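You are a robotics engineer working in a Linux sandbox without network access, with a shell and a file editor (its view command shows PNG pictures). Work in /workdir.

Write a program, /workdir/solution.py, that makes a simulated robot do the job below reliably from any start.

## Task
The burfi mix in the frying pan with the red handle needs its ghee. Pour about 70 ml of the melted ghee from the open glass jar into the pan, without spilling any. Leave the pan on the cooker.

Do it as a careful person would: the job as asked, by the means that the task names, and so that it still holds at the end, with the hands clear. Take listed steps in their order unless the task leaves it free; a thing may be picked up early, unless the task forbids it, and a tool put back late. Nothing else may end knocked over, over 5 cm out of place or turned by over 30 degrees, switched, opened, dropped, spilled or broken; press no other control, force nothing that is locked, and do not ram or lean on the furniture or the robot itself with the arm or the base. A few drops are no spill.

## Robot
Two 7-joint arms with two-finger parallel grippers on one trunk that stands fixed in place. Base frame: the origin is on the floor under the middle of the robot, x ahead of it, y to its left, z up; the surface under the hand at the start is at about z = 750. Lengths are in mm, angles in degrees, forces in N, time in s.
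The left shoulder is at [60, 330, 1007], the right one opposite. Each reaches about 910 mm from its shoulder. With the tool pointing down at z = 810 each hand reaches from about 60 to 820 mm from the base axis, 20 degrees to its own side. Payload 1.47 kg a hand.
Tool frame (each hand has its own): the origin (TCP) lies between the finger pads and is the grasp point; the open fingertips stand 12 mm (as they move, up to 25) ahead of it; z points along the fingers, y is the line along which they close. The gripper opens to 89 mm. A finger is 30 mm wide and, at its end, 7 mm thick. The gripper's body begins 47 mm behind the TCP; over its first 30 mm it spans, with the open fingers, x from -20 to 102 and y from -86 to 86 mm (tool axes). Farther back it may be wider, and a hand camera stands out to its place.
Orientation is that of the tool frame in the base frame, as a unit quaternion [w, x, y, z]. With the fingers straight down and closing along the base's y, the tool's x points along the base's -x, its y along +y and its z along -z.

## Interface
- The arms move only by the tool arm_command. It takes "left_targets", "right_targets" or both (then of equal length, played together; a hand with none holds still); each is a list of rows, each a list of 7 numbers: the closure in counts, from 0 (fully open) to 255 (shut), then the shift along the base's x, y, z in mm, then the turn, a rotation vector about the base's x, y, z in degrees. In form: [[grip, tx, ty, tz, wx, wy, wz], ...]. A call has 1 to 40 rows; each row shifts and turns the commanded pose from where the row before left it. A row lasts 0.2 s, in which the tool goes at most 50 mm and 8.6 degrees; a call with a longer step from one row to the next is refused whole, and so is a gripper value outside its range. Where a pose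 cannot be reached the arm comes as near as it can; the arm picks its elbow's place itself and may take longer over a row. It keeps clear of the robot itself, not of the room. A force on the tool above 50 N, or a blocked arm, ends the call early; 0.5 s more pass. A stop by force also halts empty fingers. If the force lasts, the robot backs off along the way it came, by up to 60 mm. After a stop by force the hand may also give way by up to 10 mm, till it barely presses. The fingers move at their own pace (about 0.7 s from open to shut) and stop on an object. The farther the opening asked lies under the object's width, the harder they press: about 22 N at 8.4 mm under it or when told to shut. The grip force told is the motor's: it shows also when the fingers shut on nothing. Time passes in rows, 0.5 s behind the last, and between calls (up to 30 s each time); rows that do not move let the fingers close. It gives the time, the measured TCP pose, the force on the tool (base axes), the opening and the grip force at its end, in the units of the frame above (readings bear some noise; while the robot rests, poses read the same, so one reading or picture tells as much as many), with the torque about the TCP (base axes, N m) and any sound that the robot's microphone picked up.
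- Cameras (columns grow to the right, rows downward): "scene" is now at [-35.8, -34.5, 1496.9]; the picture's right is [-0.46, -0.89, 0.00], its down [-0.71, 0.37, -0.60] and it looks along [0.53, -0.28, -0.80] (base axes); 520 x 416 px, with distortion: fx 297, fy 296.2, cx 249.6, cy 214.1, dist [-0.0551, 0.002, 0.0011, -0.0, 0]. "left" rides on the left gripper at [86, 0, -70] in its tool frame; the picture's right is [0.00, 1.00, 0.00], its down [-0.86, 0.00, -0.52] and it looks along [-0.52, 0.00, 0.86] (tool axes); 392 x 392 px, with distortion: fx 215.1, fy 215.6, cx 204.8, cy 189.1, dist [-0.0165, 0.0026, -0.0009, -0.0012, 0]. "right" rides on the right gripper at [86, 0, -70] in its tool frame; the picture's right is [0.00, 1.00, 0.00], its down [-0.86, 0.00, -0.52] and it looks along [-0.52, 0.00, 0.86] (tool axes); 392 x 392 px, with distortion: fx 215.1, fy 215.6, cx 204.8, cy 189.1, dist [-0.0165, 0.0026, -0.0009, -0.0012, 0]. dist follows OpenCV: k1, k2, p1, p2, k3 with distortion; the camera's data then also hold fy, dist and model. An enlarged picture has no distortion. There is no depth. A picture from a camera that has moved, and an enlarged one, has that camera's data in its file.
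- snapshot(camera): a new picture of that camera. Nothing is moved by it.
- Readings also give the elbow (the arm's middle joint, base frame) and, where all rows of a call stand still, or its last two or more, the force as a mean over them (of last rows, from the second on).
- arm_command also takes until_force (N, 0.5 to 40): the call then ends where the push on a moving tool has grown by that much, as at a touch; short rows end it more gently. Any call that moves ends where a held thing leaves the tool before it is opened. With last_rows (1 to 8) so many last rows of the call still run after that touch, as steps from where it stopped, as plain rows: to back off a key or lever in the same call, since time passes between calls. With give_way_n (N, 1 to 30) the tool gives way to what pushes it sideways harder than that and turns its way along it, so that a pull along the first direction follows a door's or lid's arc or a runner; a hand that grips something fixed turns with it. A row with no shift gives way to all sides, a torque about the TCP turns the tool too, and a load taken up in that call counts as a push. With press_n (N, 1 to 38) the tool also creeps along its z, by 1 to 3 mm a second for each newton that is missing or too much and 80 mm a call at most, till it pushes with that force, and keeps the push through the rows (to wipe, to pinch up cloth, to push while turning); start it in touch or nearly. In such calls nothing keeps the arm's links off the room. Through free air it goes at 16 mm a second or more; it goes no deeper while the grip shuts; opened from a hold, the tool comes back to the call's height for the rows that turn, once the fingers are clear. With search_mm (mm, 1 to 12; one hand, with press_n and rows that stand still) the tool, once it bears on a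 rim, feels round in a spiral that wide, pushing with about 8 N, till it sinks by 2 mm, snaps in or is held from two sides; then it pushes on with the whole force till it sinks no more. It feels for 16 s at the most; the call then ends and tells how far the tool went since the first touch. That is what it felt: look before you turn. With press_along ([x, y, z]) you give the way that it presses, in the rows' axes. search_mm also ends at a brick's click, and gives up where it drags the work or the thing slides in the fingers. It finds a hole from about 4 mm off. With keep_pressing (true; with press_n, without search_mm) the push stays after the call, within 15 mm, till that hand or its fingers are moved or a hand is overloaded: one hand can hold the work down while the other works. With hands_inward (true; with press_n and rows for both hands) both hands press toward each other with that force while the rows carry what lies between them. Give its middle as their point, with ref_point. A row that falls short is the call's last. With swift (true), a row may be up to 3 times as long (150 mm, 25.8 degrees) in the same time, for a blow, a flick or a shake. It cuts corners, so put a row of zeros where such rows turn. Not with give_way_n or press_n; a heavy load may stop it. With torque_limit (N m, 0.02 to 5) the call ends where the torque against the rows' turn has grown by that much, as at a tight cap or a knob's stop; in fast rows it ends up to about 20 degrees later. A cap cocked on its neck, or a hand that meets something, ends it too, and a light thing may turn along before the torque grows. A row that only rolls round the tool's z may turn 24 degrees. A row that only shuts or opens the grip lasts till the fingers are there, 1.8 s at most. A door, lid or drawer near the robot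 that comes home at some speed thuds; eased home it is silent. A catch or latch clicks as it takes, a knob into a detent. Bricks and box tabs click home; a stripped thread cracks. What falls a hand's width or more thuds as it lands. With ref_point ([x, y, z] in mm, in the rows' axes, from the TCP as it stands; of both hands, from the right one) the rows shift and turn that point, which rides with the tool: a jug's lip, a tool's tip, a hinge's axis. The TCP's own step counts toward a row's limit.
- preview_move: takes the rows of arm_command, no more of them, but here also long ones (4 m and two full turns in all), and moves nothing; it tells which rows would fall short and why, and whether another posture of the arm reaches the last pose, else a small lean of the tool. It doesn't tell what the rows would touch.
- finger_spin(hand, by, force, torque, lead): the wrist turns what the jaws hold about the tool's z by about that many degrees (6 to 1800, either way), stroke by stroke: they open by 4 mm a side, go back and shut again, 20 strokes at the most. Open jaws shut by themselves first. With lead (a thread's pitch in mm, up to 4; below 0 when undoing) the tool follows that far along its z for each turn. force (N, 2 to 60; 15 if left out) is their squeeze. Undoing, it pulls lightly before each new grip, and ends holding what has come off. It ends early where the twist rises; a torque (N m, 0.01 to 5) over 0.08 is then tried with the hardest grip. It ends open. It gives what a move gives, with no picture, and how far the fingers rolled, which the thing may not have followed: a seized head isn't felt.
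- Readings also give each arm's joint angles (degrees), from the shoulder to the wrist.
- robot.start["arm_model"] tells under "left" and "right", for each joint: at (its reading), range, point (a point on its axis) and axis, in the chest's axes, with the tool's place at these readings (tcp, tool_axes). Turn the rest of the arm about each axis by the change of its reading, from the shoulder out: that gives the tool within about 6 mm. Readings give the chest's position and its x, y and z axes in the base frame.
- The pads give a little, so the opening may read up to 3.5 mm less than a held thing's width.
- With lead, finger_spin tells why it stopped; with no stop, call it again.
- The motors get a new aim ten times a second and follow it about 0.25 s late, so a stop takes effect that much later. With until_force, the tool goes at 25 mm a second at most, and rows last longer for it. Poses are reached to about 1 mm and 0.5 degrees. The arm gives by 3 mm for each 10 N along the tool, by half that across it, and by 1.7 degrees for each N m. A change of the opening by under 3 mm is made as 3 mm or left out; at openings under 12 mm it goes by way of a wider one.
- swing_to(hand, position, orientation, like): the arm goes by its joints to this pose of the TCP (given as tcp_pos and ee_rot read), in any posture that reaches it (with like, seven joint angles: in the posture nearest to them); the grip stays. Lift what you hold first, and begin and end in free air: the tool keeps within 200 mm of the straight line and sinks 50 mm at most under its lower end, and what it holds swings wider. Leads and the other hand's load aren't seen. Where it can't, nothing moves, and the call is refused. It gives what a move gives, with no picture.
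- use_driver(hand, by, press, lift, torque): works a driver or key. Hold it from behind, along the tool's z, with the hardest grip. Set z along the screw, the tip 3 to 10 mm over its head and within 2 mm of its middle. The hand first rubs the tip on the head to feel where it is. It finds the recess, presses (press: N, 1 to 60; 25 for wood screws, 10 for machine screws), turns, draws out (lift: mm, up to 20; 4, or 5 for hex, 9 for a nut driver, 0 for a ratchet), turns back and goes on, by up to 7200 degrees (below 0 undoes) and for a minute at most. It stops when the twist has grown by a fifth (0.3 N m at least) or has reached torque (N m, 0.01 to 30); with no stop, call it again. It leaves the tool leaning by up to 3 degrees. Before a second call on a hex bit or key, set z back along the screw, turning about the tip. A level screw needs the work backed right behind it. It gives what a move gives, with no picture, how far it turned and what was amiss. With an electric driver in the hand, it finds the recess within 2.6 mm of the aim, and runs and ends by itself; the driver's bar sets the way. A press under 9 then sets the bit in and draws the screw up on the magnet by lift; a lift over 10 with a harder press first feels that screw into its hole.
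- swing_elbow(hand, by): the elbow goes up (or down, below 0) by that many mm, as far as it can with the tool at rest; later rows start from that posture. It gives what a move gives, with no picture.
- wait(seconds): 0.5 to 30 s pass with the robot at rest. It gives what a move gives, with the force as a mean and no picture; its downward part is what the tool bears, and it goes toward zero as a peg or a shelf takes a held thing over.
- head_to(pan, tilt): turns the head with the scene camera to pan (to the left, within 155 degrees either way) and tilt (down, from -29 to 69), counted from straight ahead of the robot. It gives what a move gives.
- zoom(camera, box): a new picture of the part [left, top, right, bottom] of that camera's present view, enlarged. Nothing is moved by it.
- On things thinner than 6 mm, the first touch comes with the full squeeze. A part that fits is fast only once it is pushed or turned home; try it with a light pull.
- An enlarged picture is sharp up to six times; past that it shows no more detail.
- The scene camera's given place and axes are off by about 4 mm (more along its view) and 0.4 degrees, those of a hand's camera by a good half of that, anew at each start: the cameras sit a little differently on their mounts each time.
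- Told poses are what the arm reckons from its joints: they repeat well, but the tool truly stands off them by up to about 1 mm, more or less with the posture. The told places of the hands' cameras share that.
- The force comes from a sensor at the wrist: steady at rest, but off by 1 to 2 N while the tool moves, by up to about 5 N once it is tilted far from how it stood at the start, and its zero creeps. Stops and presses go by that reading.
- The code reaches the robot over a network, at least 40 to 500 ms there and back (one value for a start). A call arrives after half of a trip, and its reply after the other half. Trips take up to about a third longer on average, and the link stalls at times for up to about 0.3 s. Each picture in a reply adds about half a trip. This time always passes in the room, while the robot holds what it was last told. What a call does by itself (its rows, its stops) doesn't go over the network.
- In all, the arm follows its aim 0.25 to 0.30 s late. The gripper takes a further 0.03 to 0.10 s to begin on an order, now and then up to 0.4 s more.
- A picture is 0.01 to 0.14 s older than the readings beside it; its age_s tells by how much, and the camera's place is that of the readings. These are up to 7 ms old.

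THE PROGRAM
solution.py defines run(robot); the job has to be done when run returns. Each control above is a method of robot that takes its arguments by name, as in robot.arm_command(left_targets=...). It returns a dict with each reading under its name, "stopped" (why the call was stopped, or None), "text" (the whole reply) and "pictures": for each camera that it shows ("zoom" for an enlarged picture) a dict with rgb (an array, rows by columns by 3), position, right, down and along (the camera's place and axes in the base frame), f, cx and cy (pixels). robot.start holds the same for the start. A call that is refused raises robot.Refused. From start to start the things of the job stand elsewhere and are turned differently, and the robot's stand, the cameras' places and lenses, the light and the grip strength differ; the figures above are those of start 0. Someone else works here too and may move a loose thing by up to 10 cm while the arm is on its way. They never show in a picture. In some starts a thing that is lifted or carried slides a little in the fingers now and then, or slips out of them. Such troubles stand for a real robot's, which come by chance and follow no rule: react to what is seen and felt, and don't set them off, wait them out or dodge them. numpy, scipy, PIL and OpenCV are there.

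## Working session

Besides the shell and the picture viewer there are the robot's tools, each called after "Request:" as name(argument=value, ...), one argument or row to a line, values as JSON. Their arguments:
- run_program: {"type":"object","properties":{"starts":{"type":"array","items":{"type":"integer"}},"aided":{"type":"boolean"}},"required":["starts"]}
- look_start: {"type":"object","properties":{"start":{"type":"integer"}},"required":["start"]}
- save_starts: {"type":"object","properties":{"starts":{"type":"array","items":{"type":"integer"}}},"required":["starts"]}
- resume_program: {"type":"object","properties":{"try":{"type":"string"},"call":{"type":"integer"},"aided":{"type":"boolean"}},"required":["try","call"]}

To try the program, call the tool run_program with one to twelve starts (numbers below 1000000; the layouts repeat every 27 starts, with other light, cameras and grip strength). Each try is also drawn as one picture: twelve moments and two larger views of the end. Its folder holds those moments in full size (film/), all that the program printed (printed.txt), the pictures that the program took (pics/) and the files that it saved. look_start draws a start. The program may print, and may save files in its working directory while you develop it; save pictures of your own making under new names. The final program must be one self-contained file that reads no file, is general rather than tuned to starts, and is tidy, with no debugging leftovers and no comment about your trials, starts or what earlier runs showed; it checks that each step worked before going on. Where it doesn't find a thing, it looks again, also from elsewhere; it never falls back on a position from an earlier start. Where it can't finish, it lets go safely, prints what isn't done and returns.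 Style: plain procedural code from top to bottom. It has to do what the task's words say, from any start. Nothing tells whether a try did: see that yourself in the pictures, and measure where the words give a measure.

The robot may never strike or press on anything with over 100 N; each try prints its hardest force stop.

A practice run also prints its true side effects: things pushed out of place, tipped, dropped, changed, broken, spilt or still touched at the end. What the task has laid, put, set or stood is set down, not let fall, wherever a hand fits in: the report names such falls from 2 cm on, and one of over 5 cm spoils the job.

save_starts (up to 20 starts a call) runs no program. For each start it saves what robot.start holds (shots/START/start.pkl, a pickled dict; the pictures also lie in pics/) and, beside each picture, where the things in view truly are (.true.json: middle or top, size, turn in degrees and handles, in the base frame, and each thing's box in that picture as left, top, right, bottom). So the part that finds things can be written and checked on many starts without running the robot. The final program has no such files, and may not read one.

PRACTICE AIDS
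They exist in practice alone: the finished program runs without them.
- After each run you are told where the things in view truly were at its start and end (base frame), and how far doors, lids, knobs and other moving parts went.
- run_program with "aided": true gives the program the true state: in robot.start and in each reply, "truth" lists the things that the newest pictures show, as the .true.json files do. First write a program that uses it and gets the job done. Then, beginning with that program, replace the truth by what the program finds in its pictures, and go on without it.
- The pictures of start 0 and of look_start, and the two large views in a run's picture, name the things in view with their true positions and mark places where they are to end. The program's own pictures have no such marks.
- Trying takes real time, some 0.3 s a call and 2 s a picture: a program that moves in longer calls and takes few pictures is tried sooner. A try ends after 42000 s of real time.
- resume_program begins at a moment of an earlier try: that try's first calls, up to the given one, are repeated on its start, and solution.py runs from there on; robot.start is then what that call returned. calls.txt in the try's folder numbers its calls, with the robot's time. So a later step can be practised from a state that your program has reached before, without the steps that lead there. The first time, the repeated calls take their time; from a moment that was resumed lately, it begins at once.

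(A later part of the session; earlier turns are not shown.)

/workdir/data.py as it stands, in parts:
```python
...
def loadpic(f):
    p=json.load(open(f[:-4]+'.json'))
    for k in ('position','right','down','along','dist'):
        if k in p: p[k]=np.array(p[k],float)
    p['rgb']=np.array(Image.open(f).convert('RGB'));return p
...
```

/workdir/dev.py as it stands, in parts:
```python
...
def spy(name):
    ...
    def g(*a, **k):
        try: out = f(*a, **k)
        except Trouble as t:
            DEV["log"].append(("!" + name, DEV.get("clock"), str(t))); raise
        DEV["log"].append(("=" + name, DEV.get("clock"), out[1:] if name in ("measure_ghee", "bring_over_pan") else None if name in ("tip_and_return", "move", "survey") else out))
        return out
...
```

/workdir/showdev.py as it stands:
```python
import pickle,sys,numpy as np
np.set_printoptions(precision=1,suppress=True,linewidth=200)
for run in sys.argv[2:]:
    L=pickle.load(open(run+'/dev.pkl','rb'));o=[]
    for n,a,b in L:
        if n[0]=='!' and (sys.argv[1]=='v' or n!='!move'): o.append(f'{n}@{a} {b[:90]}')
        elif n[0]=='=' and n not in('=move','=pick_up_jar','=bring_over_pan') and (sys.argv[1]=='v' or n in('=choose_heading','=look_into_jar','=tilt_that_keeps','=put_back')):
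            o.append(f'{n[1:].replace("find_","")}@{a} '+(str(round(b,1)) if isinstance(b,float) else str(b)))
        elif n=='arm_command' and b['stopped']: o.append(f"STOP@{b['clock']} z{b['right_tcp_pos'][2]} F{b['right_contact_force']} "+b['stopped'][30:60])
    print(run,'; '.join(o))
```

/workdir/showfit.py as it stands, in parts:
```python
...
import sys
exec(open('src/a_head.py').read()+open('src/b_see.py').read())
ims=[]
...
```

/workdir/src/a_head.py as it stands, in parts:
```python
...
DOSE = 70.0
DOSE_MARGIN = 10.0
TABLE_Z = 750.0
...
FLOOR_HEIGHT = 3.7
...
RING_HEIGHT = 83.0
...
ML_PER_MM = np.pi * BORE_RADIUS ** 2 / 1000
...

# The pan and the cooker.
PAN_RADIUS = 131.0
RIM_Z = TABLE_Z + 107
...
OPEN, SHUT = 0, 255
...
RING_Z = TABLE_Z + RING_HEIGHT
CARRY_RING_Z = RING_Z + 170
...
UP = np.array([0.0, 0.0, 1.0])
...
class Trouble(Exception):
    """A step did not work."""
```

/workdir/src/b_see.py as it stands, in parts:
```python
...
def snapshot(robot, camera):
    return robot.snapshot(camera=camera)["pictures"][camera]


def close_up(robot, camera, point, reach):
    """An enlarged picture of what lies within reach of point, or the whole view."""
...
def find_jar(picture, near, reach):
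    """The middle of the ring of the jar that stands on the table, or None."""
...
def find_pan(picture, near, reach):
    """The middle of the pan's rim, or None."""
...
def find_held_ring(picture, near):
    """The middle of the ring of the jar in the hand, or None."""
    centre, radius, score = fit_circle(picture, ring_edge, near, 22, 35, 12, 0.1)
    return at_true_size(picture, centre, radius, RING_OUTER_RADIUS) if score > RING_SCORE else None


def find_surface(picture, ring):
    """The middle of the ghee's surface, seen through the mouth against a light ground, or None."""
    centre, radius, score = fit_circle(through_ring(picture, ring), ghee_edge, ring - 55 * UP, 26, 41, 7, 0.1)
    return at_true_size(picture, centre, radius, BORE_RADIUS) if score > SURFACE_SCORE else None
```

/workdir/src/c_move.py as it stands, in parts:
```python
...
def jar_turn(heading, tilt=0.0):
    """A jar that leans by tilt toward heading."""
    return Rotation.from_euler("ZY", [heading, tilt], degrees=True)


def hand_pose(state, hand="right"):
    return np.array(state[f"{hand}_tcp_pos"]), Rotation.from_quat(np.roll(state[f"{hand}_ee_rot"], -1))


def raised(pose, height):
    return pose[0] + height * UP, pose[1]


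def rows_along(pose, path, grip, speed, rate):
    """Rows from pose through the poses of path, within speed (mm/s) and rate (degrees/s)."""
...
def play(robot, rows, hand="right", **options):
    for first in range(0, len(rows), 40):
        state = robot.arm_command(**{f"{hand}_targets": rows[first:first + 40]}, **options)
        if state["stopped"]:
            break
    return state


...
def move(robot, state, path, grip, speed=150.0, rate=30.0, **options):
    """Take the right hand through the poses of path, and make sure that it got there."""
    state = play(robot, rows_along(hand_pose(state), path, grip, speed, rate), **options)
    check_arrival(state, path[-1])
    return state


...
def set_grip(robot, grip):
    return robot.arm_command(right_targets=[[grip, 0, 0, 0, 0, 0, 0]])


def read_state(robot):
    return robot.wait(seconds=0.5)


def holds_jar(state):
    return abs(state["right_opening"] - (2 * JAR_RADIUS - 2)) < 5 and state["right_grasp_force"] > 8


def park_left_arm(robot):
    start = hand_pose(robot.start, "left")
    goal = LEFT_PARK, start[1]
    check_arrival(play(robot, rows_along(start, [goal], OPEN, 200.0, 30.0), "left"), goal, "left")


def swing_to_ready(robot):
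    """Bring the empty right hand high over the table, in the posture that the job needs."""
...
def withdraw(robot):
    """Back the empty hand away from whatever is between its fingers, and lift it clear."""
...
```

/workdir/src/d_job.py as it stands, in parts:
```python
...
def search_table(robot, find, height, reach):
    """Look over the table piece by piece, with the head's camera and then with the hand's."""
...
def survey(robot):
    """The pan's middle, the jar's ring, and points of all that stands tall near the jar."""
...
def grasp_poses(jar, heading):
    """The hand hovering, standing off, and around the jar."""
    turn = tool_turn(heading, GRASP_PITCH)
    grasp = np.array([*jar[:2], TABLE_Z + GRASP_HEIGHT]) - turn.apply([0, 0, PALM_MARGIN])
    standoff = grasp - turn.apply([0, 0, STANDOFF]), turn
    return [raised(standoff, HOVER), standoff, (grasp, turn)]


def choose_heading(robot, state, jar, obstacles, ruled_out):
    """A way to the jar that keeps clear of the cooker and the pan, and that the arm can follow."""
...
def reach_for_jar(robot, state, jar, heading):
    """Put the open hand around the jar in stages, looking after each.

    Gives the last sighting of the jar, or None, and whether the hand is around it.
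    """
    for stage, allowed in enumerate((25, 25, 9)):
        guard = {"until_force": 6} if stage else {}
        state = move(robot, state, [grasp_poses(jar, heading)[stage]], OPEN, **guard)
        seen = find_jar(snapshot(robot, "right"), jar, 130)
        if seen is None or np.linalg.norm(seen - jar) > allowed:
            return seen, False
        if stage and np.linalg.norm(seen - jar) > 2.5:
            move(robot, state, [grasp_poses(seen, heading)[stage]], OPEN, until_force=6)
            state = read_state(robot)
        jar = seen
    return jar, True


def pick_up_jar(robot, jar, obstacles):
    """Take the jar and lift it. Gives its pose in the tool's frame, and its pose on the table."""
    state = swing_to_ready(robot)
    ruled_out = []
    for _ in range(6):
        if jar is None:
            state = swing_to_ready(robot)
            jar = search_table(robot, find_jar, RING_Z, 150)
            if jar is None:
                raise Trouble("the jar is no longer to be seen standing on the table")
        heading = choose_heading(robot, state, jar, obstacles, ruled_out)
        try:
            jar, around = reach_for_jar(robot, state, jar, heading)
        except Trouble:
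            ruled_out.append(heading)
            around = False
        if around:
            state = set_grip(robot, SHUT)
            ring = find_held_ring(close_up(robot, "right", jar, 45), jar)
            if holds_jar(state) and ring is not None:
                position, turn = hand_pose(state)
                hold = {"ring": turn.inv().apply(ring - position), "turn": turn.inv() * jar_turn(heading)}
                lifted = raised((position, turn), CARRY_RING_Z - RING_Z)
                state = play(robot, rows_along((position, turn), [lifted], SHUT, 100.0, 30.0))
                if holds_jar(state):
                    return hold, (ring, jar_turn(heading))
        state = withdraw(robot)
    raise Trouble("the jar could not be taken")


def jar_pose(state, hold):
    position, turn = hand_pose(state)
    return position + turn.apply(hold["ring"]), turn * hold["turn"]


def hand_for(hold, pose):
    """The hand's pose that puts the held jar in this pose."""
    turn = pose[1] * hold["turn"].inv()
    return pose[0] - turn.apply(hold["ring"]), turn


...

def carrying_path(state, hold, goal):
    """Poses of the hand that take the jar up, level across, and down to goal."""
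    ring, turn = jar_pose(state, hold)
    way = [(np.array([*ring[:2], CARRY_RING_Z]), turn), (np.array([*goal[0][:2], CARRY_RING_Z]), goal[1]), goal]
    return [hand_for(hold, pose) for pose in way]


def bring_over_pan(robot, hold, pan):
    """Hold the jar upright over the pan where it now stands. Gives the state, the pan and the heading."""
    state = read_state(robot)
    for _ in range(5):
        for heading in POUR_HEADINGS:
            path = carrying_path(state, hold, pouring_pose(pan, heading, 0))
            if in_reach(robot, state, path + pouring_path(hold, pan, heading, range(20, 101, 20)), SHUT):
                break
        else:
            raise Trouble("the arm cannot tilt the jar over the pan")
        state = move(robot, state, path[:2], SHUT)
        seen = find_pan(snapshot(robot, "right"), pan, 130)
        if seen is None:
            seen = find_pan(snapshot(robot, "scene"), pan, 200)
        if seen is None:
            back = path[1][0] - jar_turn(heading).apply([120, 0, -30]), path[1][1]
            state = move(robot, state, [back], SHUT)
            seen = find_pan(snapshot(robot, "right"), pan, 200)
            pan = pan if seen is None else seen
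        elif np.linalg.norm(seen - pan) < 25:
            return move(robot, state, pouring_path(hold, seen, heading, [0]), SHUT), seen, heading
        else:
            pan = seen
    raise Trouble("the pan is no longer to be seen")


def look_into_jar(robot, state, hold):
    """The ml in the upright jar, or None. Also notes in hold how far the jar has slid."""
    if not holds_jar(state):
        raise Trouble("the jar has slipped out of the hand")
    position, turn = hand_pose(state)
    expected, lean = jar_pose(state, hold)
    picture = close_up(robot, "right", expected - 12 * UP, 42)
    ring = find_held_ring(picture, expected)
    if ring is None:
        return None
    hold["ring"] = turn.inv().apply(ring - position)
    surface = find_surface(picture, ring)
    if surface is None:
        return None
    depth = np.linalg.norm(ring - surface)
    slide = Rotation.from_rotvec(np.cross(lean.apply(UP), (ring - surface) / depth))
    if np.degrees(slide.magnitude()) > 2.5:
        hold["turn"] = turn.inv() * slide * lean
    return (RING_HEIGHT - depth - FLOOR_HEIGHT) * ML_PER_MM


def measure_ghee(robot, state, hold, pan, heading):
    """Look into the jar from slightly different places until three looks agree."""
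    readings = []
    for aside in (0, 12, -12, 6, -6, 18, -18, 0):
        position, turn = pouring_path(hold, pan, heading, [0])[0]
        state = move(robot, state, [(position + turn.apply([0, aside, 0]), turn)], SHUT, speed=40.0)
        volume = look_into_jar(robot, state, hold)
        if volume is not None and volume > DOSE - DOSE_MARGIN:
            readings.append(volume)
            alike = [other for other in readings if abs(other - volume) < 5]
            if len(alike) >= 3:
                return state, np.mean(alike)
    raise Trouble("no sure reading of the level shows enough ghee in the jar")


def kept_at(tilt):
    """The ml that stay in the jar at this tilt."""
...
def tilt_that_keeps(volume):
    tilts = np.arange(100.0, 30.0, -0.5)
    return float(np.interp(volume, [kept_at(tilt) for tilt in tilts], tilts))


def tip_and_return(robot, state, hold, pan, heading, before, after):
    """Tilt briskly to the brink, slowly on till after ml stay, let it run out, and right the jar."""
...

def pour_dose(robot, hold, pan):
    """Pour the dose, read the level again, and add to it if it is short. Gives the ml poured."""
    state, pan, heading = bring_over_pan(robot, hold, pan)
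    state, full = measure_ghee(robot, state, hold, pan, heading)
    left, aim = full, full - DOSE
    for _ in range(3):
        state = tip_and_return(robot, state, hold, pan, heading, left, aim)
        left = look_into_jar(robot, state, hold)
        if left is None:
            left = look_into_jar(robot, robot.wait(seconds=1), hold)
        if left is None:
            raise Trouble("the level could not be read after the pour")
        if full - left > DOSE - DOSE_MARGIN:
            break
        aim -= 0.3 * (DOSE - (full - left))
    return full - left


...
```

View /workdir/pics/m1.png

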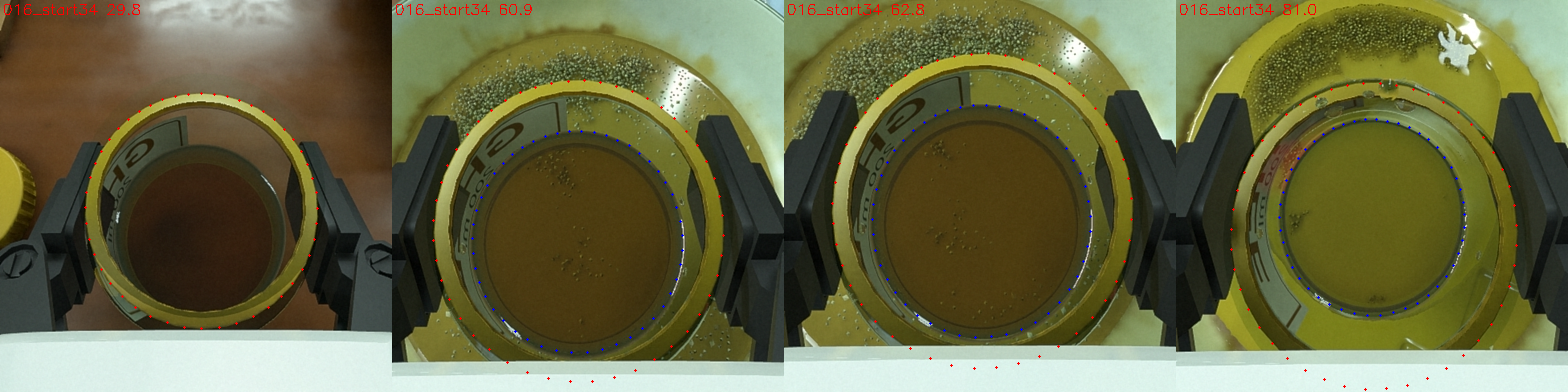

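```bash
cd /workdir && python3 - <<'E'
s=open('src/d_job.py').read()
def swap(a,b,new):
    global s
    i=s.index(a);j=s.index(b) if b else len(s);s=s[:i]+new+s[j:]
s=s.replace('''            move(robot, state, [grasp_poses(seen, heading)[stage]], OPEN, until_force=6)
            state = read_state(robot)
''','''            state = move(robot, state, [grasp_poses(seen, heading)[stage]], OPEN, until_force=6)
''')
swap('def pick_up_jar','def jar_pose','''def pick_up_jar(robot, hold, jar, obstacles):
    """Take the jar and lift it. Notes in hold its pose in the tool's frame, and where it stood."""
    state = swing_to_ready(robot)
    ruled_out = []
    for _ in range(8):
        if jar is None:
            state = swing_to_ready(robot)
            jar = search_table(robot, find_jar, RING_Z, 150)
            if jar is None:
                raise Trouble("the jar is no longer to be seen standing on the table")
        heading = choose_heading(robot, state, jar, obstacles, ruled_out)
        try:
            jar, around = reach_for_jar(robot, state, jar, heading)
        except Trouble:
            ruled_out.append(heading)
            around = False
        if around:
            state = set_grip(robot, SHUT)
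            ring = find_held_ring(close_up(robot, "right", jar, 45), jar)
            if holds_jar(state) and ring is not None:
                position, turn = hand_pose(state)
                hold.update(ring=turn.inv().apply(ring - position), turn=turn.inv() * jar_turn(heading),
                            home=(ring, jar_turn(heading)))
                lifted = raised((position, turn), CARRY_RING_Z - RING_Z)
                state = play(robot, rows_along((position, turn), [lifted], SHUT, 80.0, 30.0))
                if holds_jar(state):
                    return state
        state = withdraw(robot)
    raise Trouble("the jar could not be taken")


''')
swap('def carrying_path','def bring_over_pan','''def carrying_path(state, hold, goal):
    """Poses of the hand that right the jar and take it up, level across, and down to goal."""
    ring, turn = jar_pose(state, hold)
    upright = jar_turn(turn.as_euler("ZXY", degrees=True)[0])
    way = [(np.array([*ring[:2], CARRY_RING_Z]), upright), (np.array([*goal[0][:2], CARRY_RING_Z]), goal[1]), goal]
    return [hand_for(hold, pose) for pose in way]


''')
s=s.replace('''def bring_over_pan(robot, hold, pan):
    """Hold the jar upright over the pan where it now stands. Gives the state, the pan and the heading."""
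    state = read_state(robot)
''','''def bring_over_pan(robot, state, hold, pan):
    """Hold the jar upright over the pan where it now stands. Gives the state, the pan and the heading."""
''')
swap('def look_into_jar','def measure_ghee','''def fetch_jar(robot, hold, jar, pan, obstacles):
    """Pick the jar up and bring it over the pan; look for it anew if it is lost on the way."""
    for _ in range(3):
        state = pick_up_jar(robot, hold, jar, obstacles)
        try:
            return bring_over_pan(robot, state, hold, pan)
        except Trouble:
            if holds_jar(read_state(robot)):
                raise
            withdraw(robot)
            jar = None
    raise Trouble("the jar keeps slipping out of the hand")


def look_into_jar(robot, state, hold):
    """The ml in the upright jar, or None. Also notes in hold how the jar has slid and turned."""
    if not holds_jar(state):
        raise Trouble("the jar has slipped out of the hand")
    position, turn = hand_pose(state)
    expected, lean = jar_pose(state, hold)
    picture = close_up(robot, "right", expected - 12 * UP, 42)
    ring = find_held_ring(picture, expected)
    if ring is None:
        return None
    hold["ring"] = turn.inv().apply(ring - position)
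    surface = find_surface(picture, ring)
    if surface is None:
        return None
    forward, _, up = lean.inv().apply(ring - surface)
    turned = np.degrees(np.arctan2(forward, up)) - LEAN_BIAS
    if abs(turned) > LEAN_NOISE:
        hold["turn"] = hold["turn"] * jar_turn(0, turned)
    return (RING_HEIGHT - np.hypot(forward, up) - FLOOR_HEIGHT) * ML_PER_MM


''')
s=s.replace("tilts = np.arange(100.0, 30.0, -0.5)","tilts = np.arange(108.0, 30.0, -0.5)")
swap('def pour_dose',None,'''def pour_dose(robot, state, hold, pan, heading):
    """Pour the dose, read the level again, and add to it if it is short. Gives the ml poured."""
    state, full = measure_ghee(robot, state, hold, pan, heading)
    left, aim = full, full - DOSE
    for _ in range(3):
        seen = find_pan(snapshot(robot, "right"), pan, 130)
        if seen is None or np.linalg.norm(seen - pan) > 20:
            state, pan, heading = bring_over_pan(robot, state, hold, pan if seen is None else seen)
        state = tip_and_return(robot, state, hold, pan, heading, left, aim)
        for _ in range(3):
            left = look_into_jar(robot, state, hold)
            if left is not None:
                break
            state = move(robot, state, [raised(hand_pose(state), 10)], SHUT, speed=40.0)
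        else:
            raise Trouble("the level could not be read after the pour")
        if full - left > DOSE - DOSE_MARGIN:
            break
        aim -= 0.3 * (DOSE - (full - left))
    return full - left


def set_down(robot, hold):
    """Carry the jar to where it stood, and lower it till it is felt and seen to be down."""
    home = hold["home"]
    for _ in range(4):
        state = read_state(robot)
        if not holds_jar(state):
            return
        if np.linalg.norm(jar_pose(state, hold)[0] - home[0]) > 50:
            path = carrying_path(state, hold, raised(home, 40))
            state = play(robot, rows_along(hand_pose(state), path, SHUT, 200.0, 30.0))
            if np.linalg.norm(hand_pose(state)[0] - path[-1][0]) > 10:
                continue
        rows = rows_along(hand_pose(state), [hand_for(hold, raised(home, -12))], SHUT, 25.0, 10.0)
        state = play(robot, rows, until_force=3.5)
        ring = find_held_ring(close_up(robot, "right", home[0], 45), home[0])
        if state["stopped"] and (ring is None or ring[2] < home[0][2] + 6):
            return
    if jar_pose(state, hold)[0][2] > home[0][2] + 35:
        raise Trouble("it cannot be brought down to the table, so the hand keeps hold of it")


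def put_back(robot, hold):
    set_down(robot, hold)
    withdraw(robot)
    place = hold["home"][0]
    for camera in ("right", "scene"):
        seen = find_jar(snapshot(robot, camera), place, 130)
        if seen is not None and np.linalg.norm(seen - place) < 40:
            return
    raise Trouble("it is not seen standing there")


def run(robot):
    hold = {}
    try:
        park_left_arm(robot)
        pan, jar, obstacles = survey(robot)
        state, pan, heading = fetch_jar(robot, hold, jar, pan, obstacles)
        poured = pour_dose(robot, state, hold, pan, heading)
        verdict = "Poured" if abs(poured - DOSE) <= DOSE_MARGIN else "Not done as asked: poured"
        print(f"{verdict} about {poured:.0f} ml of ghee into the pan.")
    except (Trouble, robot.Refused) as trouble:
        print(f"Not done: the dose of ghee is not in the pan for certain; {trouble}.")
    try:
        if hold:
            put_back(robot, hold)
    except (Trouble, robot.Refused) as trouble:
        print(f"Not done: the jar is not back in its place; {trouble}.")
''')
open('src/d_job.py','w').write(s)
s=open('src/a_head.py').read()
s=s.replace("DOSE_MARGIN = 10.0","DOSE_MARGIN = 8.0")
s=s.replace("\n# The pan and the cooker.","LEAN_BIAS = -0.6  # the lean that the meniscus lends to an upright jar in the picture\nLEAN_NOISE = 1.3\n\n# The pan and the cooker.")
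open('src/a_head.py','w').write(s)
E
python3 - <<'E'
from data import *
import time
exec(''.join(open('src/%s.py'%n).read() for n in('a_head','b_see','c_move','d_job')))
print([(t,round(kept_at(t),1)) for t in(92,96,100,104,108)])
o=[]
for r in sorted(glob.glob('runs/01[4-7]_*')):
    L=pickle.load(open(r+'/dev.pkl','rb'));pan=[b for n,a,b in L if n=='=find_pan'][-1]
    e=[]
    for f in sorted(glob.glob(r+'/pics/*_right.png')):
        p=loadpic(f)
        if np.linalg.norm(p['position'][:2]-pan[:2])<80 and p['position'][2]<1060:
            c=find_pan(p,pan,130);e.append(-1 if c is None else round(np.linalg.norm(c-pan)))
    o.append(r[5:]+str(e))
print(' '.join(o))
E
```

```text
[(92, np.float64(22.1)), (96, np.float64(14.6)), (100, np.float64(9.4)), (104, np.float64(7.0)), (108, np.float64(6.0))]
014_start0[1, 0, 1] 014_start1[2, 1, 1] 014_start2[2, 3, 2] 014_start7[1, 1, 1] 015_start0[2, 2, 2] 015_start1[1, 1, 0, 1, 1, 1, 1] 015_start2[1, 2, 1] 015_start7[1, 1, 1] 016_start0[1, 0, 0, 1] 016_start2[2, 2, 2, 2] 016_start29[1, 2, 1, 1] 016_start34[2, 1, 2, 2] 016_start7[2, 2, 2, 1] 017_start1[0, 0, 0] 017_start2[2, 2, 2] 017_start29[1, 2, 1] 017_start7[1, 1, 1]
```

```bash
cd /workdir && python3 - <<'E'
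s=open('dev.py').read()
s=s.replace('("tip_and_return", "move", "survey")','("tip_and_return", "move", "survey", "pick_up_jar")')
open('dev.py','w').write(s)
s=open('showdev.py').read()
s=s.replace("""f"STOP@{b['clock']} z{b['right_tcp_pos'][2]} F{b['right_contact_force']} "+b['stopped'][30:60]""","""f"STOP@{b['clock']} z{b['right_tcp_pos'][2]} "+b['stopped'][35:45]""").replace("""{n[1:].replace("find_","")}@{a} ""","""{n[1:].replace("find_","").replace("look_into_jar","V").replace("tilt_that_keeps","T").replace("choose_heading","H")}{"@%.0f"%a if n!="=tilt_that_keeps" else ""} """)
open('showdev.py','w').write(s)
E
python3 exp.py "11:DRY=1"; python3 -c "import solution"
```

```text
(no output)
```

Request:
run_program(
  starts=[11],
  aided=true,
)

```text
start 11: the program ran to its end; ended at 58 s after 41 calls; force stops 0; side effects: none; picture: runs/018_start11/film.png
truly, at the start (base frame, mm): ghee jar middle [253.0, 164.0, 799.0], turned -25.0 degrees; frying pan middle [433.0, -76.0, 854.0], turned -9.0 degrees; heat key middle [314.0, -202.0, 811.0], slid to -0.0 (shut 0.0, open 0.0); power key middle [314.0, -225.0, 811.0], slid to -0.0 (shut 0.0, open 0.0); minus key middle [314.0, 25.0, 811.0], slid to -0.0 (shut 0.0, open 0.0); induction cooker middle [482.0, -100.0, 781.0], turned 90.0 degrees; ghee jar lid middle [270.0, 260.0, 757.0], turned 90.0 degrees; ghee lump middle [462.0, -322.0, 763.0]; polythene sheet middle [523.0, -317.0, 764.0], its own corners [[585.0, -359.0, 771.0], [513.0, -244.0, 776.0], [514.0, -257.0, 777.0], [568.0, -358.0, 797.0]], 44% lying open; flowered plate middle [487.0, -341.0, 760.0], turned 90.0 degrees; wooden paddle middle [382.0, 362.0, 755.0], turned 90.0 degrees
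truly, at the end (base frame, mm): ghee jar middle [251.0, 163.0, 799.0], turned -25.0 degrees; frying pan middle [433.0, -76.0, 854.0], turned -9.0 degrees; ghee jar lid middle [270.0, 260.0, 757.0], turned 90.0 degrees; minus key middle [314.0, 25.0, 811.0], slid to -0.0 (shut 0.0, open 0.0); plus key middle [314.0, 2.0, 811.0], slid to -0.0 (shut 0.0, open 0.0); mixer jar lid middle [278.0, 375.0, 769.0], turned 90.0 degrees; wooden paddle middle [382.0, 362.0, 755.0], turned 90.0 degrees; mixer grinder middle [334.0, 563.0, 816.0], turned -30.0 degrees; speed knob middle [284.0, 477.0, 800.0], turned to 0.0 degrees (shut 0.0, open 120.0); burfi portion middle [468.0, 399.0, 771.0]; white plate middle [549.0, 205.0, 760.0], turned 90.0 degrees; induction cooker middle [482.0, -100.0, 781.0], turned 90.0 degrees; burfi portion middle [523.0, 457.0, 772.0]; wooden board middle [525.0, 425.0, 756.0], turned 93.0 degrees
truly, parts that move: heat key slides from 0 (shut) to 0 (open) mm: -0 at the start, -0 to -0 on the way, -0 at the end; power key slides from 0 (shut) to 0 (open) mm: -0 at the start, -0 to -0 on the way, -0 at the end; minus key slides from 0 (shut) to 0 (open) mm: -0 at the start, -0 to -0 on the way, -0 at the end; speed knob turns from 0 (shut) to 120 (open) degrees: 0 at the start, 0 to 0 on the way, 0 at the end; plus key slides from 0 (shut) to 0 (open) mm: -0 at the start, -0 to -0 on the way, -0 at the end
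{'DRY': 1}
Poured about 0 ml of ghee into the pan.
```

```bash
cd /workdir && python3 exp.py; python3 -c "import solution"
```

```text
(no output)
```

Request:
run_program(
  starts=[11,14,16,22,25,3,9,23],
)

```text
start 11: the program ran to its end; ended at 73 s after 44 calls; force stops 0; side effects: none; picture: runs/019_start11/film.png
truly, at the start (base frame, mm): ghee jar middle [253.0, 164.0, 799.0], turned -25.0 degrees; frying pan middle [433.0, -76.0, 854.0], turned -9.0 degrees; heat key middle [314.0, -202.0, 811.0], slid to -0.0 (shut 0.0, open 0.0); power key middle [314.0, -225.0, 811.0], slid to -0.0 (shut 0.0, open 0.0); minus key middle [314.0, 25.0, 811.0], slid to -0.0 (shut 0.0, open 0.0); induction cooker middle [482.0, -100.0, 781.0], turned 90.0 degrees; ghee jar lid middle [270.0, 260.0, 757.0], turned 90.0 degrees; ghee lump middle [462.0, -322.0, 763.0]; polythene sheet middle [523.0, -317.0, 764.0], its own corners [[585.0, -359.0, 771.0], [513.0, -244.0, 776.0], [514.0, -257.0, 777.0], [568.0, -358.0, 797.0]], 44% lying open; flowered plate middle [487.0, -341.0, 760.0], turned 90.0 degrees; wooden paddle middle [382.0, 362.0, 755.0], turned 90.0 degrees
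truly, at the end (base frame, mm): ghee jar middle [252.0, 165.0, 799.0], turned -25.0 degrees; frying pan middle [433.0, -76.0, 854.0], turned -9.0 degrees; ghee jar lid middle [270.0, 260.0, 757.0], turned 90.0 degrees; minus key middle [315.0, 25.0, 811.0], slid to -0.0 (shut 0.0, open 0.0); plus key middle [315.0, 2.0, 811.0], slid to -0.0 (shut 0.0, open 0.0); mixer jar lid middle [278.0, 375.0, 769.0], turned 90.0 degrees; wooden paddle middle [382.0, 362.0, 755.0], turned 90.0 degrees; mixer grinder middle [334.0, 563.0, 816.0], turned -30.0 degrees; speed knob middle [284.0, 477.0, 800.0], turned to 0.0 degrees (shut 0.0, open 120.0); burfi portion middle [468.0, 399.0, 771.0]; white plate middle [549.0, 205.0, 760.0], turned 90.0 degrees; induction cooker middle [482.0, -100.0, 781.0], turned 90.0 degrees; burfi portion middle [523.0, 457.0, 772.0]; wooden board middle [525.0, 425.0, 756.0], turned 93.0 degrees
truly, parts that move: heat key slides from 0 (shut) to 0 (open) mm: -0 at the start, -0 to -0 on the way, -0 at the end; power key slides from 0 (shut) to 0 (open) mm: -0 at the start, -0 to -0 on the way, -0 at the end; minus key slides from 0 (shut) to 0 (open) mm: -0 at the start, -0 to -0 on the way, -0 at the end; speed knob turns from 0 (shut) to 120 (open) degrees: 0 at the start, 0 to 0 on the way, 0 at the end; plus key slides from 0 (shut) to 0 (open) mm: -0 at the start, -0 to -0 on the way, -0 at the end
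Poured about 73 ml of ghee into the pan.

start 14: the program ran to its end; ended at 75 s after 44 calls; force stops 0; side effects: none; picture: runs/019_start14/film.png
truly, at the start (base frame, mm): ghee jar middle [360.0, 164.0, 799.0], turned 108.0 degrees; frying pan middle [552.0, -131.0, 854.0], turned 114.0 degrees; heat key middle [315.0, -252.0, 811.0], slid to -0.0 (shut 0.0, open 0.0); plus key middle [315.0, -48.0, 811.0], slid to -0.0 (shut 0.0, open 0.0); power key middle [315.0, -275.0, 811.0], slid to -0.0 (shut 0.0, open 0.0); minus key middle [315.0, -25.0, 811.0], slid to -0.0 (shut 0.0, open 0.0); wooden paddle middle [382.0, 313.0, 755.0], turned 90.0 degrees; induction cooker middle [482.0, -150.0, 781.0], turned 90.0 degrees; burfi portion middle [467.0, 349.0, 771.0]; ghee jar lid middle [270.0, 210.0, 757.0], turned 90.0 degrees; white plate middle [549.0, 155.0, 760.0], turned 90.0 degrees; mixer jar lid middle [278.0, 325.0, 769.0], turned 90.0 degrees; speed knob middle [284.0, 427.0, 800.0], turned to 0.0 degrees (shut 0.0, open 120.0); burfi portion middle [578.0, 359.0, 771.0]; wooden board middle [525.0, 375.0, 756.0], turned 93.0 degrees; burfi portion middle [523.0, 408.0, 772.0]
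truly, at the end (base frame, mm): ghee jar middle [359.0, 165.0, 799.0], turned 108.0 degrees; frying pan middle [552.0, -131.0, 854.0], turned 114.0 degrees; ghee jar lid middle [270.0, 210.0, 757.0], turned 90.0 degrees; mixer jar lid middle [278.0, 325.0, 769.0], turned 90.0 degrees; minus key middle [315.0, -25.0, 811.0], slid to -0.0 (shut 0.0, open 0.0); wooden paddle middle [382.0, 313.0, 755.0], turned 90.0 degrees; plus key middle [315.0, -48.0, 811.0], slid to -0.0 (shut 0.0, open 0.0); speed knob middle [284.0, 427.0, 800.0], turned to 0.0 degrees (shut 0.0, open 120.0); burfi portion middle [467.0, 349.0, 771.0]; white plate middle [549.0, 155.0, 760.0], turned 90.0 degrees; mixer grinder middle [334.0, 513.0, 816.0], turned -30.0 degrees; wooden board middle [525.0, 375.0, 756.0], turned 93.0 degrees; burfi portion middle [523.0, 408.0, 772.0]; burfi portion middle [578.0, 359.0, 771.0]; induction cooker middle [482.0, -150.0, 781.0], turned 90.0 degrees; burfi ball middle [683.0, 311.0, 769.0], turned 160.0 degrees
truly, parts that move: heat key slides from 0 (shut) to 0 (open) mm: -0 at the start, -0 to -0 on the way, -0 at the end; plus key slides from 0 (shut) to 0 (open) mm: -0 at the start, -0 to -0 on the way, -0 at the end; power key slides from 0 (shut) to 0 (open) mm: -0 at the start, -0 to -0 on the way, -0 at the end; minus key slides from 0 (shut) to 0 (open) mm: -0 at the start, -0 to -0 on the way, -0 at the end; speed knob turns from 0 (shut) to 120 (open) degrees: 0 at the start, 0 to 0 on the way, 0 at the end
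Poured about 70 ml of ghee into the pan.

start 16: the program ran to its end; ended at 69 s after 50 calls; force stops 0; side effects: none; picture: runs/019_start16/film.png
truly, at the start (base frame, mm): ghee jar middle [238.0, -51.0, 799.0], turned 157.0 degrees; frying pan middle [532.0, -134.0, 854.0], turned -145.0 degrees; power key middle [315.0, -275.0, 811.0], slid to -0.0 (shut 0.0, open 0.0); heat key middle [315.0, -252.0, 811.0], slid to -0.0 (shut 0.0, open 0.0); minus key middle [315.0, -25.0, 811.0], slid to -0.0 (shut 0.0, open 0.0); plus key middle [315.0, -48.0, 811.0], slid to -0.0 (shut 0.0, open 0.0); induction cooker middle [482.0, -150.0, 781.0], turned 90.0 degrees; ghee lump middle [462.0, -372.0, 763.0]; flowered plate middle [487.0, -391.0, 760.0], turned 90.0 degrees; polythene sheet middle [523.0, -367.0, 764.0], its own corners [[585.0, -409.0, 771.0], [513.0, -294.0, 776.0], [515.0, -307.0, 777.0], [568.0, -408.0, 797.0]], 44% lying open; checked towel middle [305.0, -442.0, 754.0], its own corners [[362.0, -548.0, 751.0], [360.0, -324.0, 751.0], [241.0, -340.0, 763.0], [244.0, -559.0, 757.0]], 34% lying open
truly, at the end (base frame, mm): ghee jar middle [238.0, -48.0, 799.0], turned 158.0 degrees; frying pan middle [532.0, -134.0, 854.0], turned -145.0 degrees; plus key middle [315.0, -48.0, 811.0], slid to -0.0 (shut 0.0, open 0.0); minus key middle [315.0, -25.0, 811.0], slid to -0.0 (shut 0.0, open 0.0); heat key middle [315.0, -252.0, 811.0], slid to -0.0 (shut 0.0, open 0.0); power key middle [315.0, -275.0, 811.0], slid to -0.0 (shut 0.0, open 0.0); ghee jar lid middle [270.0, 210.0, 757.0], turned 90.0 degrees; mixer grinder middle [334.0, 513.0, 816.0], turned -30.0 degrees; induction cooker middle [482.0, -150.0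, 781.0], turned 90.0 degrees; speed knob middle [284.0, 427.0, 800.0], turned to 0.0 degrees (shut 0.0, open 120.0); mixer jar lid middle [278.0, 325.0, 769.0], turned 90.0 degrees; wooden paddle middle [382.0, 313.0, 755.0], turned 90.0 degrees; burfi portion middle [467.0, 349.0, 771.0]; burfi portion middle [523.0, 408.0, 772.0]; checked towel middle [305.0, -442.0, 754.0], its own corners [[362.0, -548.0, 751.0], [360.0, -324.0, 751.0], [241.0, -340.0, 763.0], [244.0, -559.0, 757.0]], 34% lying open
truly, parts that move: power key slides from 0 (shut) to 0 (open) mm: -0 at the start, -0 to -0 on the way, -0 at the end; heat key slides from 0 (shut) to 0 (open) mm: -0 at the start, -0 to -0 on the way, -0 at the end; minus key slides from 0 (shut) to 0 (open) mm: -0 at the start, -0 to -0 on the way, -0 at the end; plus key slides from 0 (shut) to 0 (open) mm: -0 at the start, -0 to -0 on the way, -0 at the end; speed knob turns from 0 (shut) to 120 (open) degrees: 0 at the start, 0 to 0 on the way, 0 at the end
Poured about 69 ml of ghee into the pan.

start 22: the program ran to its end; ended at 72 s after 44 calls; force stops 0; side effects: none; picture: runs/019_start22/film.png
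truly, at the start (base frame, mm): ghee jar middle [326.0, 105.0, 799.0], turned 81.0 degrees; frying pan middle [471.0, -117.0, 854.0], turned 173.0 degrees; heat key middle [365.0, -252.0, 811.0], slid to -0.0 (shut 0.0, open 0.0); power key middle [365.0, -275.0, 811.0], slid to -0.0 (shut 0.0, open 0.0); minus key middle [365.0, -25.0, 811.0], slid to -0.0 (shut 0.0, open 0.0); plus key middle [365.0, -48.0, 811.0], slid to -0.0 (shut 0.0, open 0.0); induction cooker middle [532.0, -150.0, 781.0], turned 90.0 degrees; ghee jar lid middle [320.0, 210.0, 757.0], turned 90.0 degrees; ghee lump middle [512.0, -372.0, 763.0]; wooden paddle middle [432.0, 313.0, 755.0], turned 90.0 degrees; mixer jar lid middle [328.0, 325.0, 769.0], turned 90.0 degrees; polythene sheet middle [573.0, -367.0, 764.0], its own corners [[635.0, -409.0, 771.0], [563.0, -294.0, 776.0], [565.0, -307.0, 777.0], [618.0, -408.0, 797.0]], 44% lying open; flowered plate middle [537.0, -391.0, 760.0], turned 90.0 degrees; white plate middle [599.0, 155.0, 760.0], turned 90.0 degrees; checked towel middle [355.0, -442.0, 754.0], its own corners [[412.0, -548.0, 751.0], [410.0, -324.0, 751.0], [291.0, -340.0, 763.0], [294.0, -559.0, 757.0]], 34% lying open; burfi portion middle [517.0, 349.0, 771.0]
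truly, at the end (base frame, mm): ghee jar middle [327.0, 108.0, 799.0], turned 83.0 degrees; frying pan middle [471.0, -117.0, 854.0], turned 173.0 degrees; ghee jar lid middle [320.0, 210.0, 757.0], turned 90.0 degrees; minus key middle [365.0, -25.0, 811.0], slid to -0.0 (shut 0.0, open 0.0); plus key middle [365.0, -48.0, 811.0], slid to -0.0 (shut 0.0, open 0.0); mixer jar lid middle [328.0, 325.0, 769.0], turned 90.0 degrees; wooden paddle middle [432.0, 313.0, 755.0], turned 90.0 degrees; speed knob middle [334.0, 427.0, 800.0], turned to 0.0 degrees (shut 0.0, open 120.0); mixer grinder middle [384.0, 513.0, 816.0], turned -30.0 degrees; burfi portion middle [517.0, 349.0, 771.0]; white plate middle [599.0, 155.0, 760.0], turned 90.0 degrees; induction cooker middle [532.0, -150.0, 781.0], turned 90.0 degrees; wooden board middle [575.0, 375.0, 756.0], turned 93.0 degrees; burfi portion middle [573.0, 408.0, 772.0]
truly, parts that move: heat key slides from 0 (shut) to 0 (open) mm: -0 at the start, -0 to -0 on the way, -0 at the end; power key slides from 0 (shut) to 0 (open) mm: -0 at the start, -0 to -0 on the way, -0 at the end; minus key slides from 0 (shut) to 0 (open) mm: -0 at the start, -0 to -0 on the way, -0 at the end; plus key slides from 0 (shut) to 0 (open) mm: -0 at the start, -0 to -0 on the way, -0 at the end; speed knob turns from 0 (shut) to 120 (open) degrees: 0 at the start, 0 to 0 on the way, 0 at the end
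Poured about 74 ml of ghee into the pan.

start 25: the program ran to its end; ended at 59 s after 44 calls; force stops 0; side effects: none; picture: runs/019_start25/film.png
truly, at the start (base frame, mm): ghee jar middle [338.0, 76.0, 799.0], turned -122.0 degrees; frying pan middle [639.0, -155.0, 854.0], turned 163.0 degrees; minus key middle [415.0, -25.0, 811.0], slid to -0.0 (shut 0.0, open 0.0); heat key middle [415.0, -252.0, 811.0], slid to -0.0 (shut 0.0, open 0.0); power key middle [415.0, -275.0, 811.0], slid to -0.0 (shut 0.0, open 0.0); plus key middle [415.0, -48.0, 811.0], slid to -0.0 (shut 0.0, open 0.0); ghee jar lid middle [370.0, 210.0, 757.0], turned 90.0 degrees; mixer jar lid middle [378.0, 325.0, 769.0], turned 90.0 degrees; wooden paddle middle [482.0, 312.0, 755.0], turned 90.0 degrees
truly, at the end (base frame, mm): ghee jar middle [337.0, 73.0, 799.0], turned -121.0 degrees; frying pan middle [639.0, -155.0, 854.0], turned 163.0 degrees; minus key middle [415.0, -25.0, 811.0], slid to -0.0 (shut 0.0, open 0.0); plus key middle [415.0, -48.0, 811.0], slid to -0.0 (shut 0.0, open 0.0); ghee jar lid middle [370.0, 210.0, 757.0], turned 90.0 degrees; mixer jar lid middle [378.0, 325.0, 769.0], turned 90.0 degrees; wooden paddle middle [482.0, 312.0, 755.0], turned 90.0 degrees; mixer grinder middle [434.0, 513.0, 816.0], turned -30.0 degrees; speed knob middle [384.0, 427.0, 800.0], turned to 0.0 degrees (shut 0.0, open 120.0); heat key middle [415.0, -252.0, 811.0], slid to -0.0 (shut 0.0, open 0.0); power key middle [415.0, -275.0, 811.0], slid to -0.0 (shut 0.0, open 0.0); induction cooker middle [582.0, -150.0, 781.0], turned 90.0 degrees; white plate middle [649.0, 155.0, 760.0], turned 90.0 degrees; burfi portion middle [568.0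, 349.0, 771.0]
truly, parts that move: minus key slides from 0 (shut) to 0 (open) mm: -0 at the start, -0 to -0 on the way, -0 at the end; heat key slides from 0 (shut) to 0 (open) mm: -0 at the start, -0 to -0 on the way, -0 at the end; power key slides from 0 (shut) to 0 (open) mm: -0 at the start, -0 to -0 on the way, -0 at the end; plus key slides from 0 (shut) to 0 (open) mm: -0 at the start, -0 to -0 on the way, -0 at the end; speed knob turns from 0 (shut) to 120 (open) degrees: 0 at the start, 0 to 0 on the way, 0 at the end
Poured about 66 ml of ghee into the pan.

start 3: the program ran to its end; ended at 61 s after 44 calls; force stops 0; side effects: none; picture: runs/019_start3/film.png
truly, at the start (base frame, mm): ghee jar middle [326.0, 23.0, 799.0], turned -57.0 degrees; frying pan middle [564.0, -191.0, 854.0], turned 3.0 degrees; minus key middle [365.0, -75.0, 811.0], slid to -0.0 (shut 0.0, open 0.0); plus key middle [365.0, -98.0, 811.0], slid to -0.0 (shut 0.0, open 0.0); heat key middle [365.0, -302.0, 811.0], slid to -0.0 (shut 0.0, open 0.0); power key middle [365.0, -325.0, 811.0], slid to -0.0 (shut 0.0, open 0.0); ghee jar lid middle [320.0, 160.0, 757.0], turned 90.0 degrees; induction cooker middle [532.0, -200.0, 781.0], turned 90.0 degrees; wooden paddle middle [432.0, 263.0, 755.0], turned 90.0 degrees; white plate middle [599.0, 105.0, 760.0], turned 90.0 degrees; mixer jar lid middle [328.0, 275.0, 769.0], turned 90.0 degrees; ghee lump middle [512.0, -422.0, 763.0]; burfi portion middle [517.0, 299.0, 771.0]; polythene sheet middle [573.0, -417.0, 764.0], its own corners [[635.0, -459.0, 771.0], [563.0, -344.0, 776.0], [565.0, -357.0, 777.0], [618.0, -458.0, 797.0]], 44% lying open; flowered plate middle [537.0, -441.0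, 760.0], turned 90.0 degrees; speed knob middle [334.0, 377.0, 800.0], turned to 0.0 degrees (shut 0.0, open 120.0)
truly, at the end (base frame, mm): ghee jar middle [325.0, 23.0, 799.0], turned -56.0 degrees; frying pan middle [564.0, -191.0, 854.0], turned 3.0 degrees; ghee jar lid middle [320.0, 160.0, 757.0], turned 90.0 degrees; minus key middle [365.0, -75.0, 811.0], slid to -0.0 (shut 0.0, open 0.0); plus key middle [365.0, -98.0, 811.0], slid to -0.0 (shut 0.0, open 0.0); mixer jar lid middle [328.0, 275.0, 769.0], turned 90.0 degrees; wooden paddle middle [432.0, 263.0, 755.0], turned 90.0 degrees; mixer grinder middle [384.0, 463.0, 816.0], turned -30.0 degrees; white plate middle [599.0, 105.0, 760.0], turned 90.0 degrees; burfi portion middle [517.0, 299.0, 771.0]; induction cooker middle [532.0, -200.0, 781.0], turned 90.0 degrees; heat key middle [365.0, -302.0, 811.0], slid to -0.0 (shut 0.0, open 0.0); power key middle [365.0, -325.0, 811.0], slid to -0.0 (shut 0.0, open 0.0); wooden board middle [575.0, 325.0, 756.0], turned 93.0 degrees; burfi portion middle [573.0, 358.0, 772.0]
truly, parts that move: minus key slides from 0 (shut) to 0 (open) mm: -0 at the start, -0 to -0 on the way, -0 at the end; plus key slides from 0 (shut) to 0 (open) mm: -0 at the start, -0 to -0 on the way, -0 at the end; heat key slides from 0 (shut) to 0 (open) mm: -0 at the start, -0 to -0 on the way, -0 at the end; power key slides from 0 (shut) to 0 (open) mm: -0 at the start, -0 to -0 on the way, -0 at the end; speed knob turns from 0 (shut) to 120 (open) degrees: 0 at the start, 0 to 0 on the way, 0 at the end
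Poured about 71 ml of ghee into the pan.

start 9: the program ran to its end; ended at 68 s after 44 calls; force stops 0; side effects: none; picture: runs/019_start9/film.png
truly, at the start (base frame, mm): ghee jar middle [433.0, 68.0, 799.0], turned -137.0 degrees; frying pan middle [587.0, -215.0, 854.0], turned 117.0 degrees; heat key middle [365.0, -302.0, 811.0], slid to -0.0 (shut 0.0, open 0.0); power key middle [365.0, -325.0, 811.0], slid to -0.0 (shut 0.0, open 0.0); plus key middle [365.0, -98.0, 811.0], slid to -0.0 (shut 0.0, open 0.0); minus key middle [365.0, -75.0, 811.0], slid to -0.0 (shut 0.0, open 0.0); induction cooker middle [532.0, -200.0, 781.0], turned 90.0 degrees; ghee jar lid middle [320.0, 160.0, 757.0], turned 90.0 degrees
truly, at the end (base frame, mm): ghee jar middle [432.0, 65.0, 799.0], turned -137.0 degrees; frying pan middle [587.0, -215.0, 854.0], turned 117.0 degrees; ghee jar lid middle [320.0, 160.0, 757.0], turned 90.0 degrees; minus key middle [365.0, -75.0, 811.0], slid to -0.0 (shut 0.0, open 0.0); plus key middle [365.0, -98.0, 811.0], slid to -0.0 (shut 0.0, open 0.0); wooden paddle middle [432.0, 262.0, 755.0], turned 90.0 degrees; mixer jar lid middle [328.0, 275.0, 769.0], turned 90.0 degrees; white plate middle [599.0, 105.0, 760.0], turned 90.0 degrees; burfi portion middle [518.0, 299.0, 771.0]; speed knob middle [334.0, 377.0, 800.0], turned to 0.0 degrees (shut 0.0, open 120.0); mixer grinder middle [384.0, 463.0, 816.0], turned -30.0 degrees; induction cooker middle [532.0, -200.0, 781.0], turned 90.0 degrees; wooden board middle [575.0, 325.0, 756.0], turned 93.0 degrees; burfi portion middle [573.0, 357.0, 772.0]; burfi portion middle [628.0, 308.0, 771.0]; heat key middle [365.0, -302.0, 811.0], slid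 to -0.0 (shut 0.0, open 0.0)
truly, parts that move: heat key slides from 0 (shut) to 0 (open) mm: -0 at the start, -0 to -0 on the way, -0 at the end; power key slides from 0 (shut) to 0 (open) mm: -0 at the start, -0 to -0 on the way, -0 at the end; plus key slides from 0 (shut) to 0 (open) mm: -0 at the start, -0 to -0 on the way, -0 at the end; minus key slides from 0 (shut) to 0 (open) mm: -0 at the start, -0 to -0 on the way, -0 at the end; speed knob turns from 0 (shut) to 120 (open) degrees: 0 at the start, 0 to 0 on the way, 0 at the end
Poured about 72 ml of ghee into the pan.

start 23: the program ran to its end; ended at 70 s after 45 calls; force stops 0; side effects: none; picture: runs/019_start23/film.png
truly, at the start (base frame, mm): ghee jar middle [413.0, 207.0, 799.0], turned 51.0 degrees; frying pan middle [509.0, -150.0, 854.0], turned -170.0 degrees; heat key middle [365.0, -202.0, 811.0], slid to -0.0 (shut 0.0, open 0.0); power key middle [365.0, -225.0, 811.0], slid to -0.0 (shut 0.0, open 0.0); plus key middle [365.0, 2.0, 811.0], slid to -0.0 (shut 0.0, open 0.0); minus key middle [365.0, 25.0, 811.0], slid to -0.0 (shut 0.0, open 0.0); induction cooker middle [532.0, -100.0, 781.0], turned 90.0 degrees; ghee jar lid middle [320.0, 260.0, 757.0], turned 90.0 degrees; mixer jar lid middle [328.0, 375.0, 769.0], turned 90.0 degrees; wooden paddle middle [432.0, 362.0, 755.0], turned 90.0 degrees; speed knob middle [334.0, 477.0, 800.0], turned to 0.0 degrees (shut 0.0, open 120.0); ghee lump middle [512.0, -322.0, 763.0]; burfi portion middle [518.0, 399.0, 771.0]; polythene sheet middle [573.0, -317.0, 764.0], its own corners [[635.0, -359.0, 771.0], [563.0, -244.0, 776.0], [564.0, -257.0, 777.0], [618.0, -358.0, 797.0]], 44% lying open
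truly, at the end (base frame, mm): ghee jar middle [414.0, 207.0, 799.0], turned 49.0 degrees; frying pan middle [509.0, -150.0, 854.0], turned -170.0 degrees; ghee jar lid middle [320.0, 260.0, 757.0], turned 90.0 degrees; minus key middle [365.0, 25.0, 811.0], slid to -0.0 (shut 0.0, open 0.0); wooden paddle middle [432.0, 362.0, 755.0], turned 90.0 degrees; mixer jar lid middle [328.0, 375.0, 769.0], turned 90.0 degrees; plus key middle [365.0, 2.0, 811.0], slid to -0.0 (shut 0.0, open 0.0); speed knob middle [334.0, 477.0, 800.0], turned to 0.0 degrees (shut 0.0, open 120.0); burfi portion middle [518.0, 399.0, 771.0]; white plate middle [599.0, 205.0, 760.0], turned 90.0 degrees; mixer grinder middle [384.0, 563.0, 816.0], turned -30.0 degrees; wooden board middle [575.0, 425.0, 756.0], turned 93.0 degrees; burfi portion middle [573.0, 457.0, 772.0]; burfi portion middle [628.0, 408.0, 771.0]; induction cooker middle [532.0, -100.0, 781.0], turned 90.0 degrees; burfi ball middle [733.0, 361.0, 769.0], turned 160.0 degrees
truly, parts that move: heat key slides from 0 (shut) to 0 (open) mm: -0 at the start, -0 to -0 on the way, -0 at the end; power key slides from 0 (shut) to 0 (open) mm: -0 at the start, -0 to -0 on the way, -0 at the end; plus key slides from 0 (shut) to 0 (open) mm: -0 at the start, -0 to -0 on the way, -0 at the end; minus key slides from 0 (shut) to 0 (open) mm: -0 at the start, -0 to -0 on the way, -0 at the end; speed knob turns from 0 (shut) to 120 (open) degrees: 0 at the start, 0 to 0 on the way, 0 at the end
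Poured about 71 ml of ghee into the pan.
```

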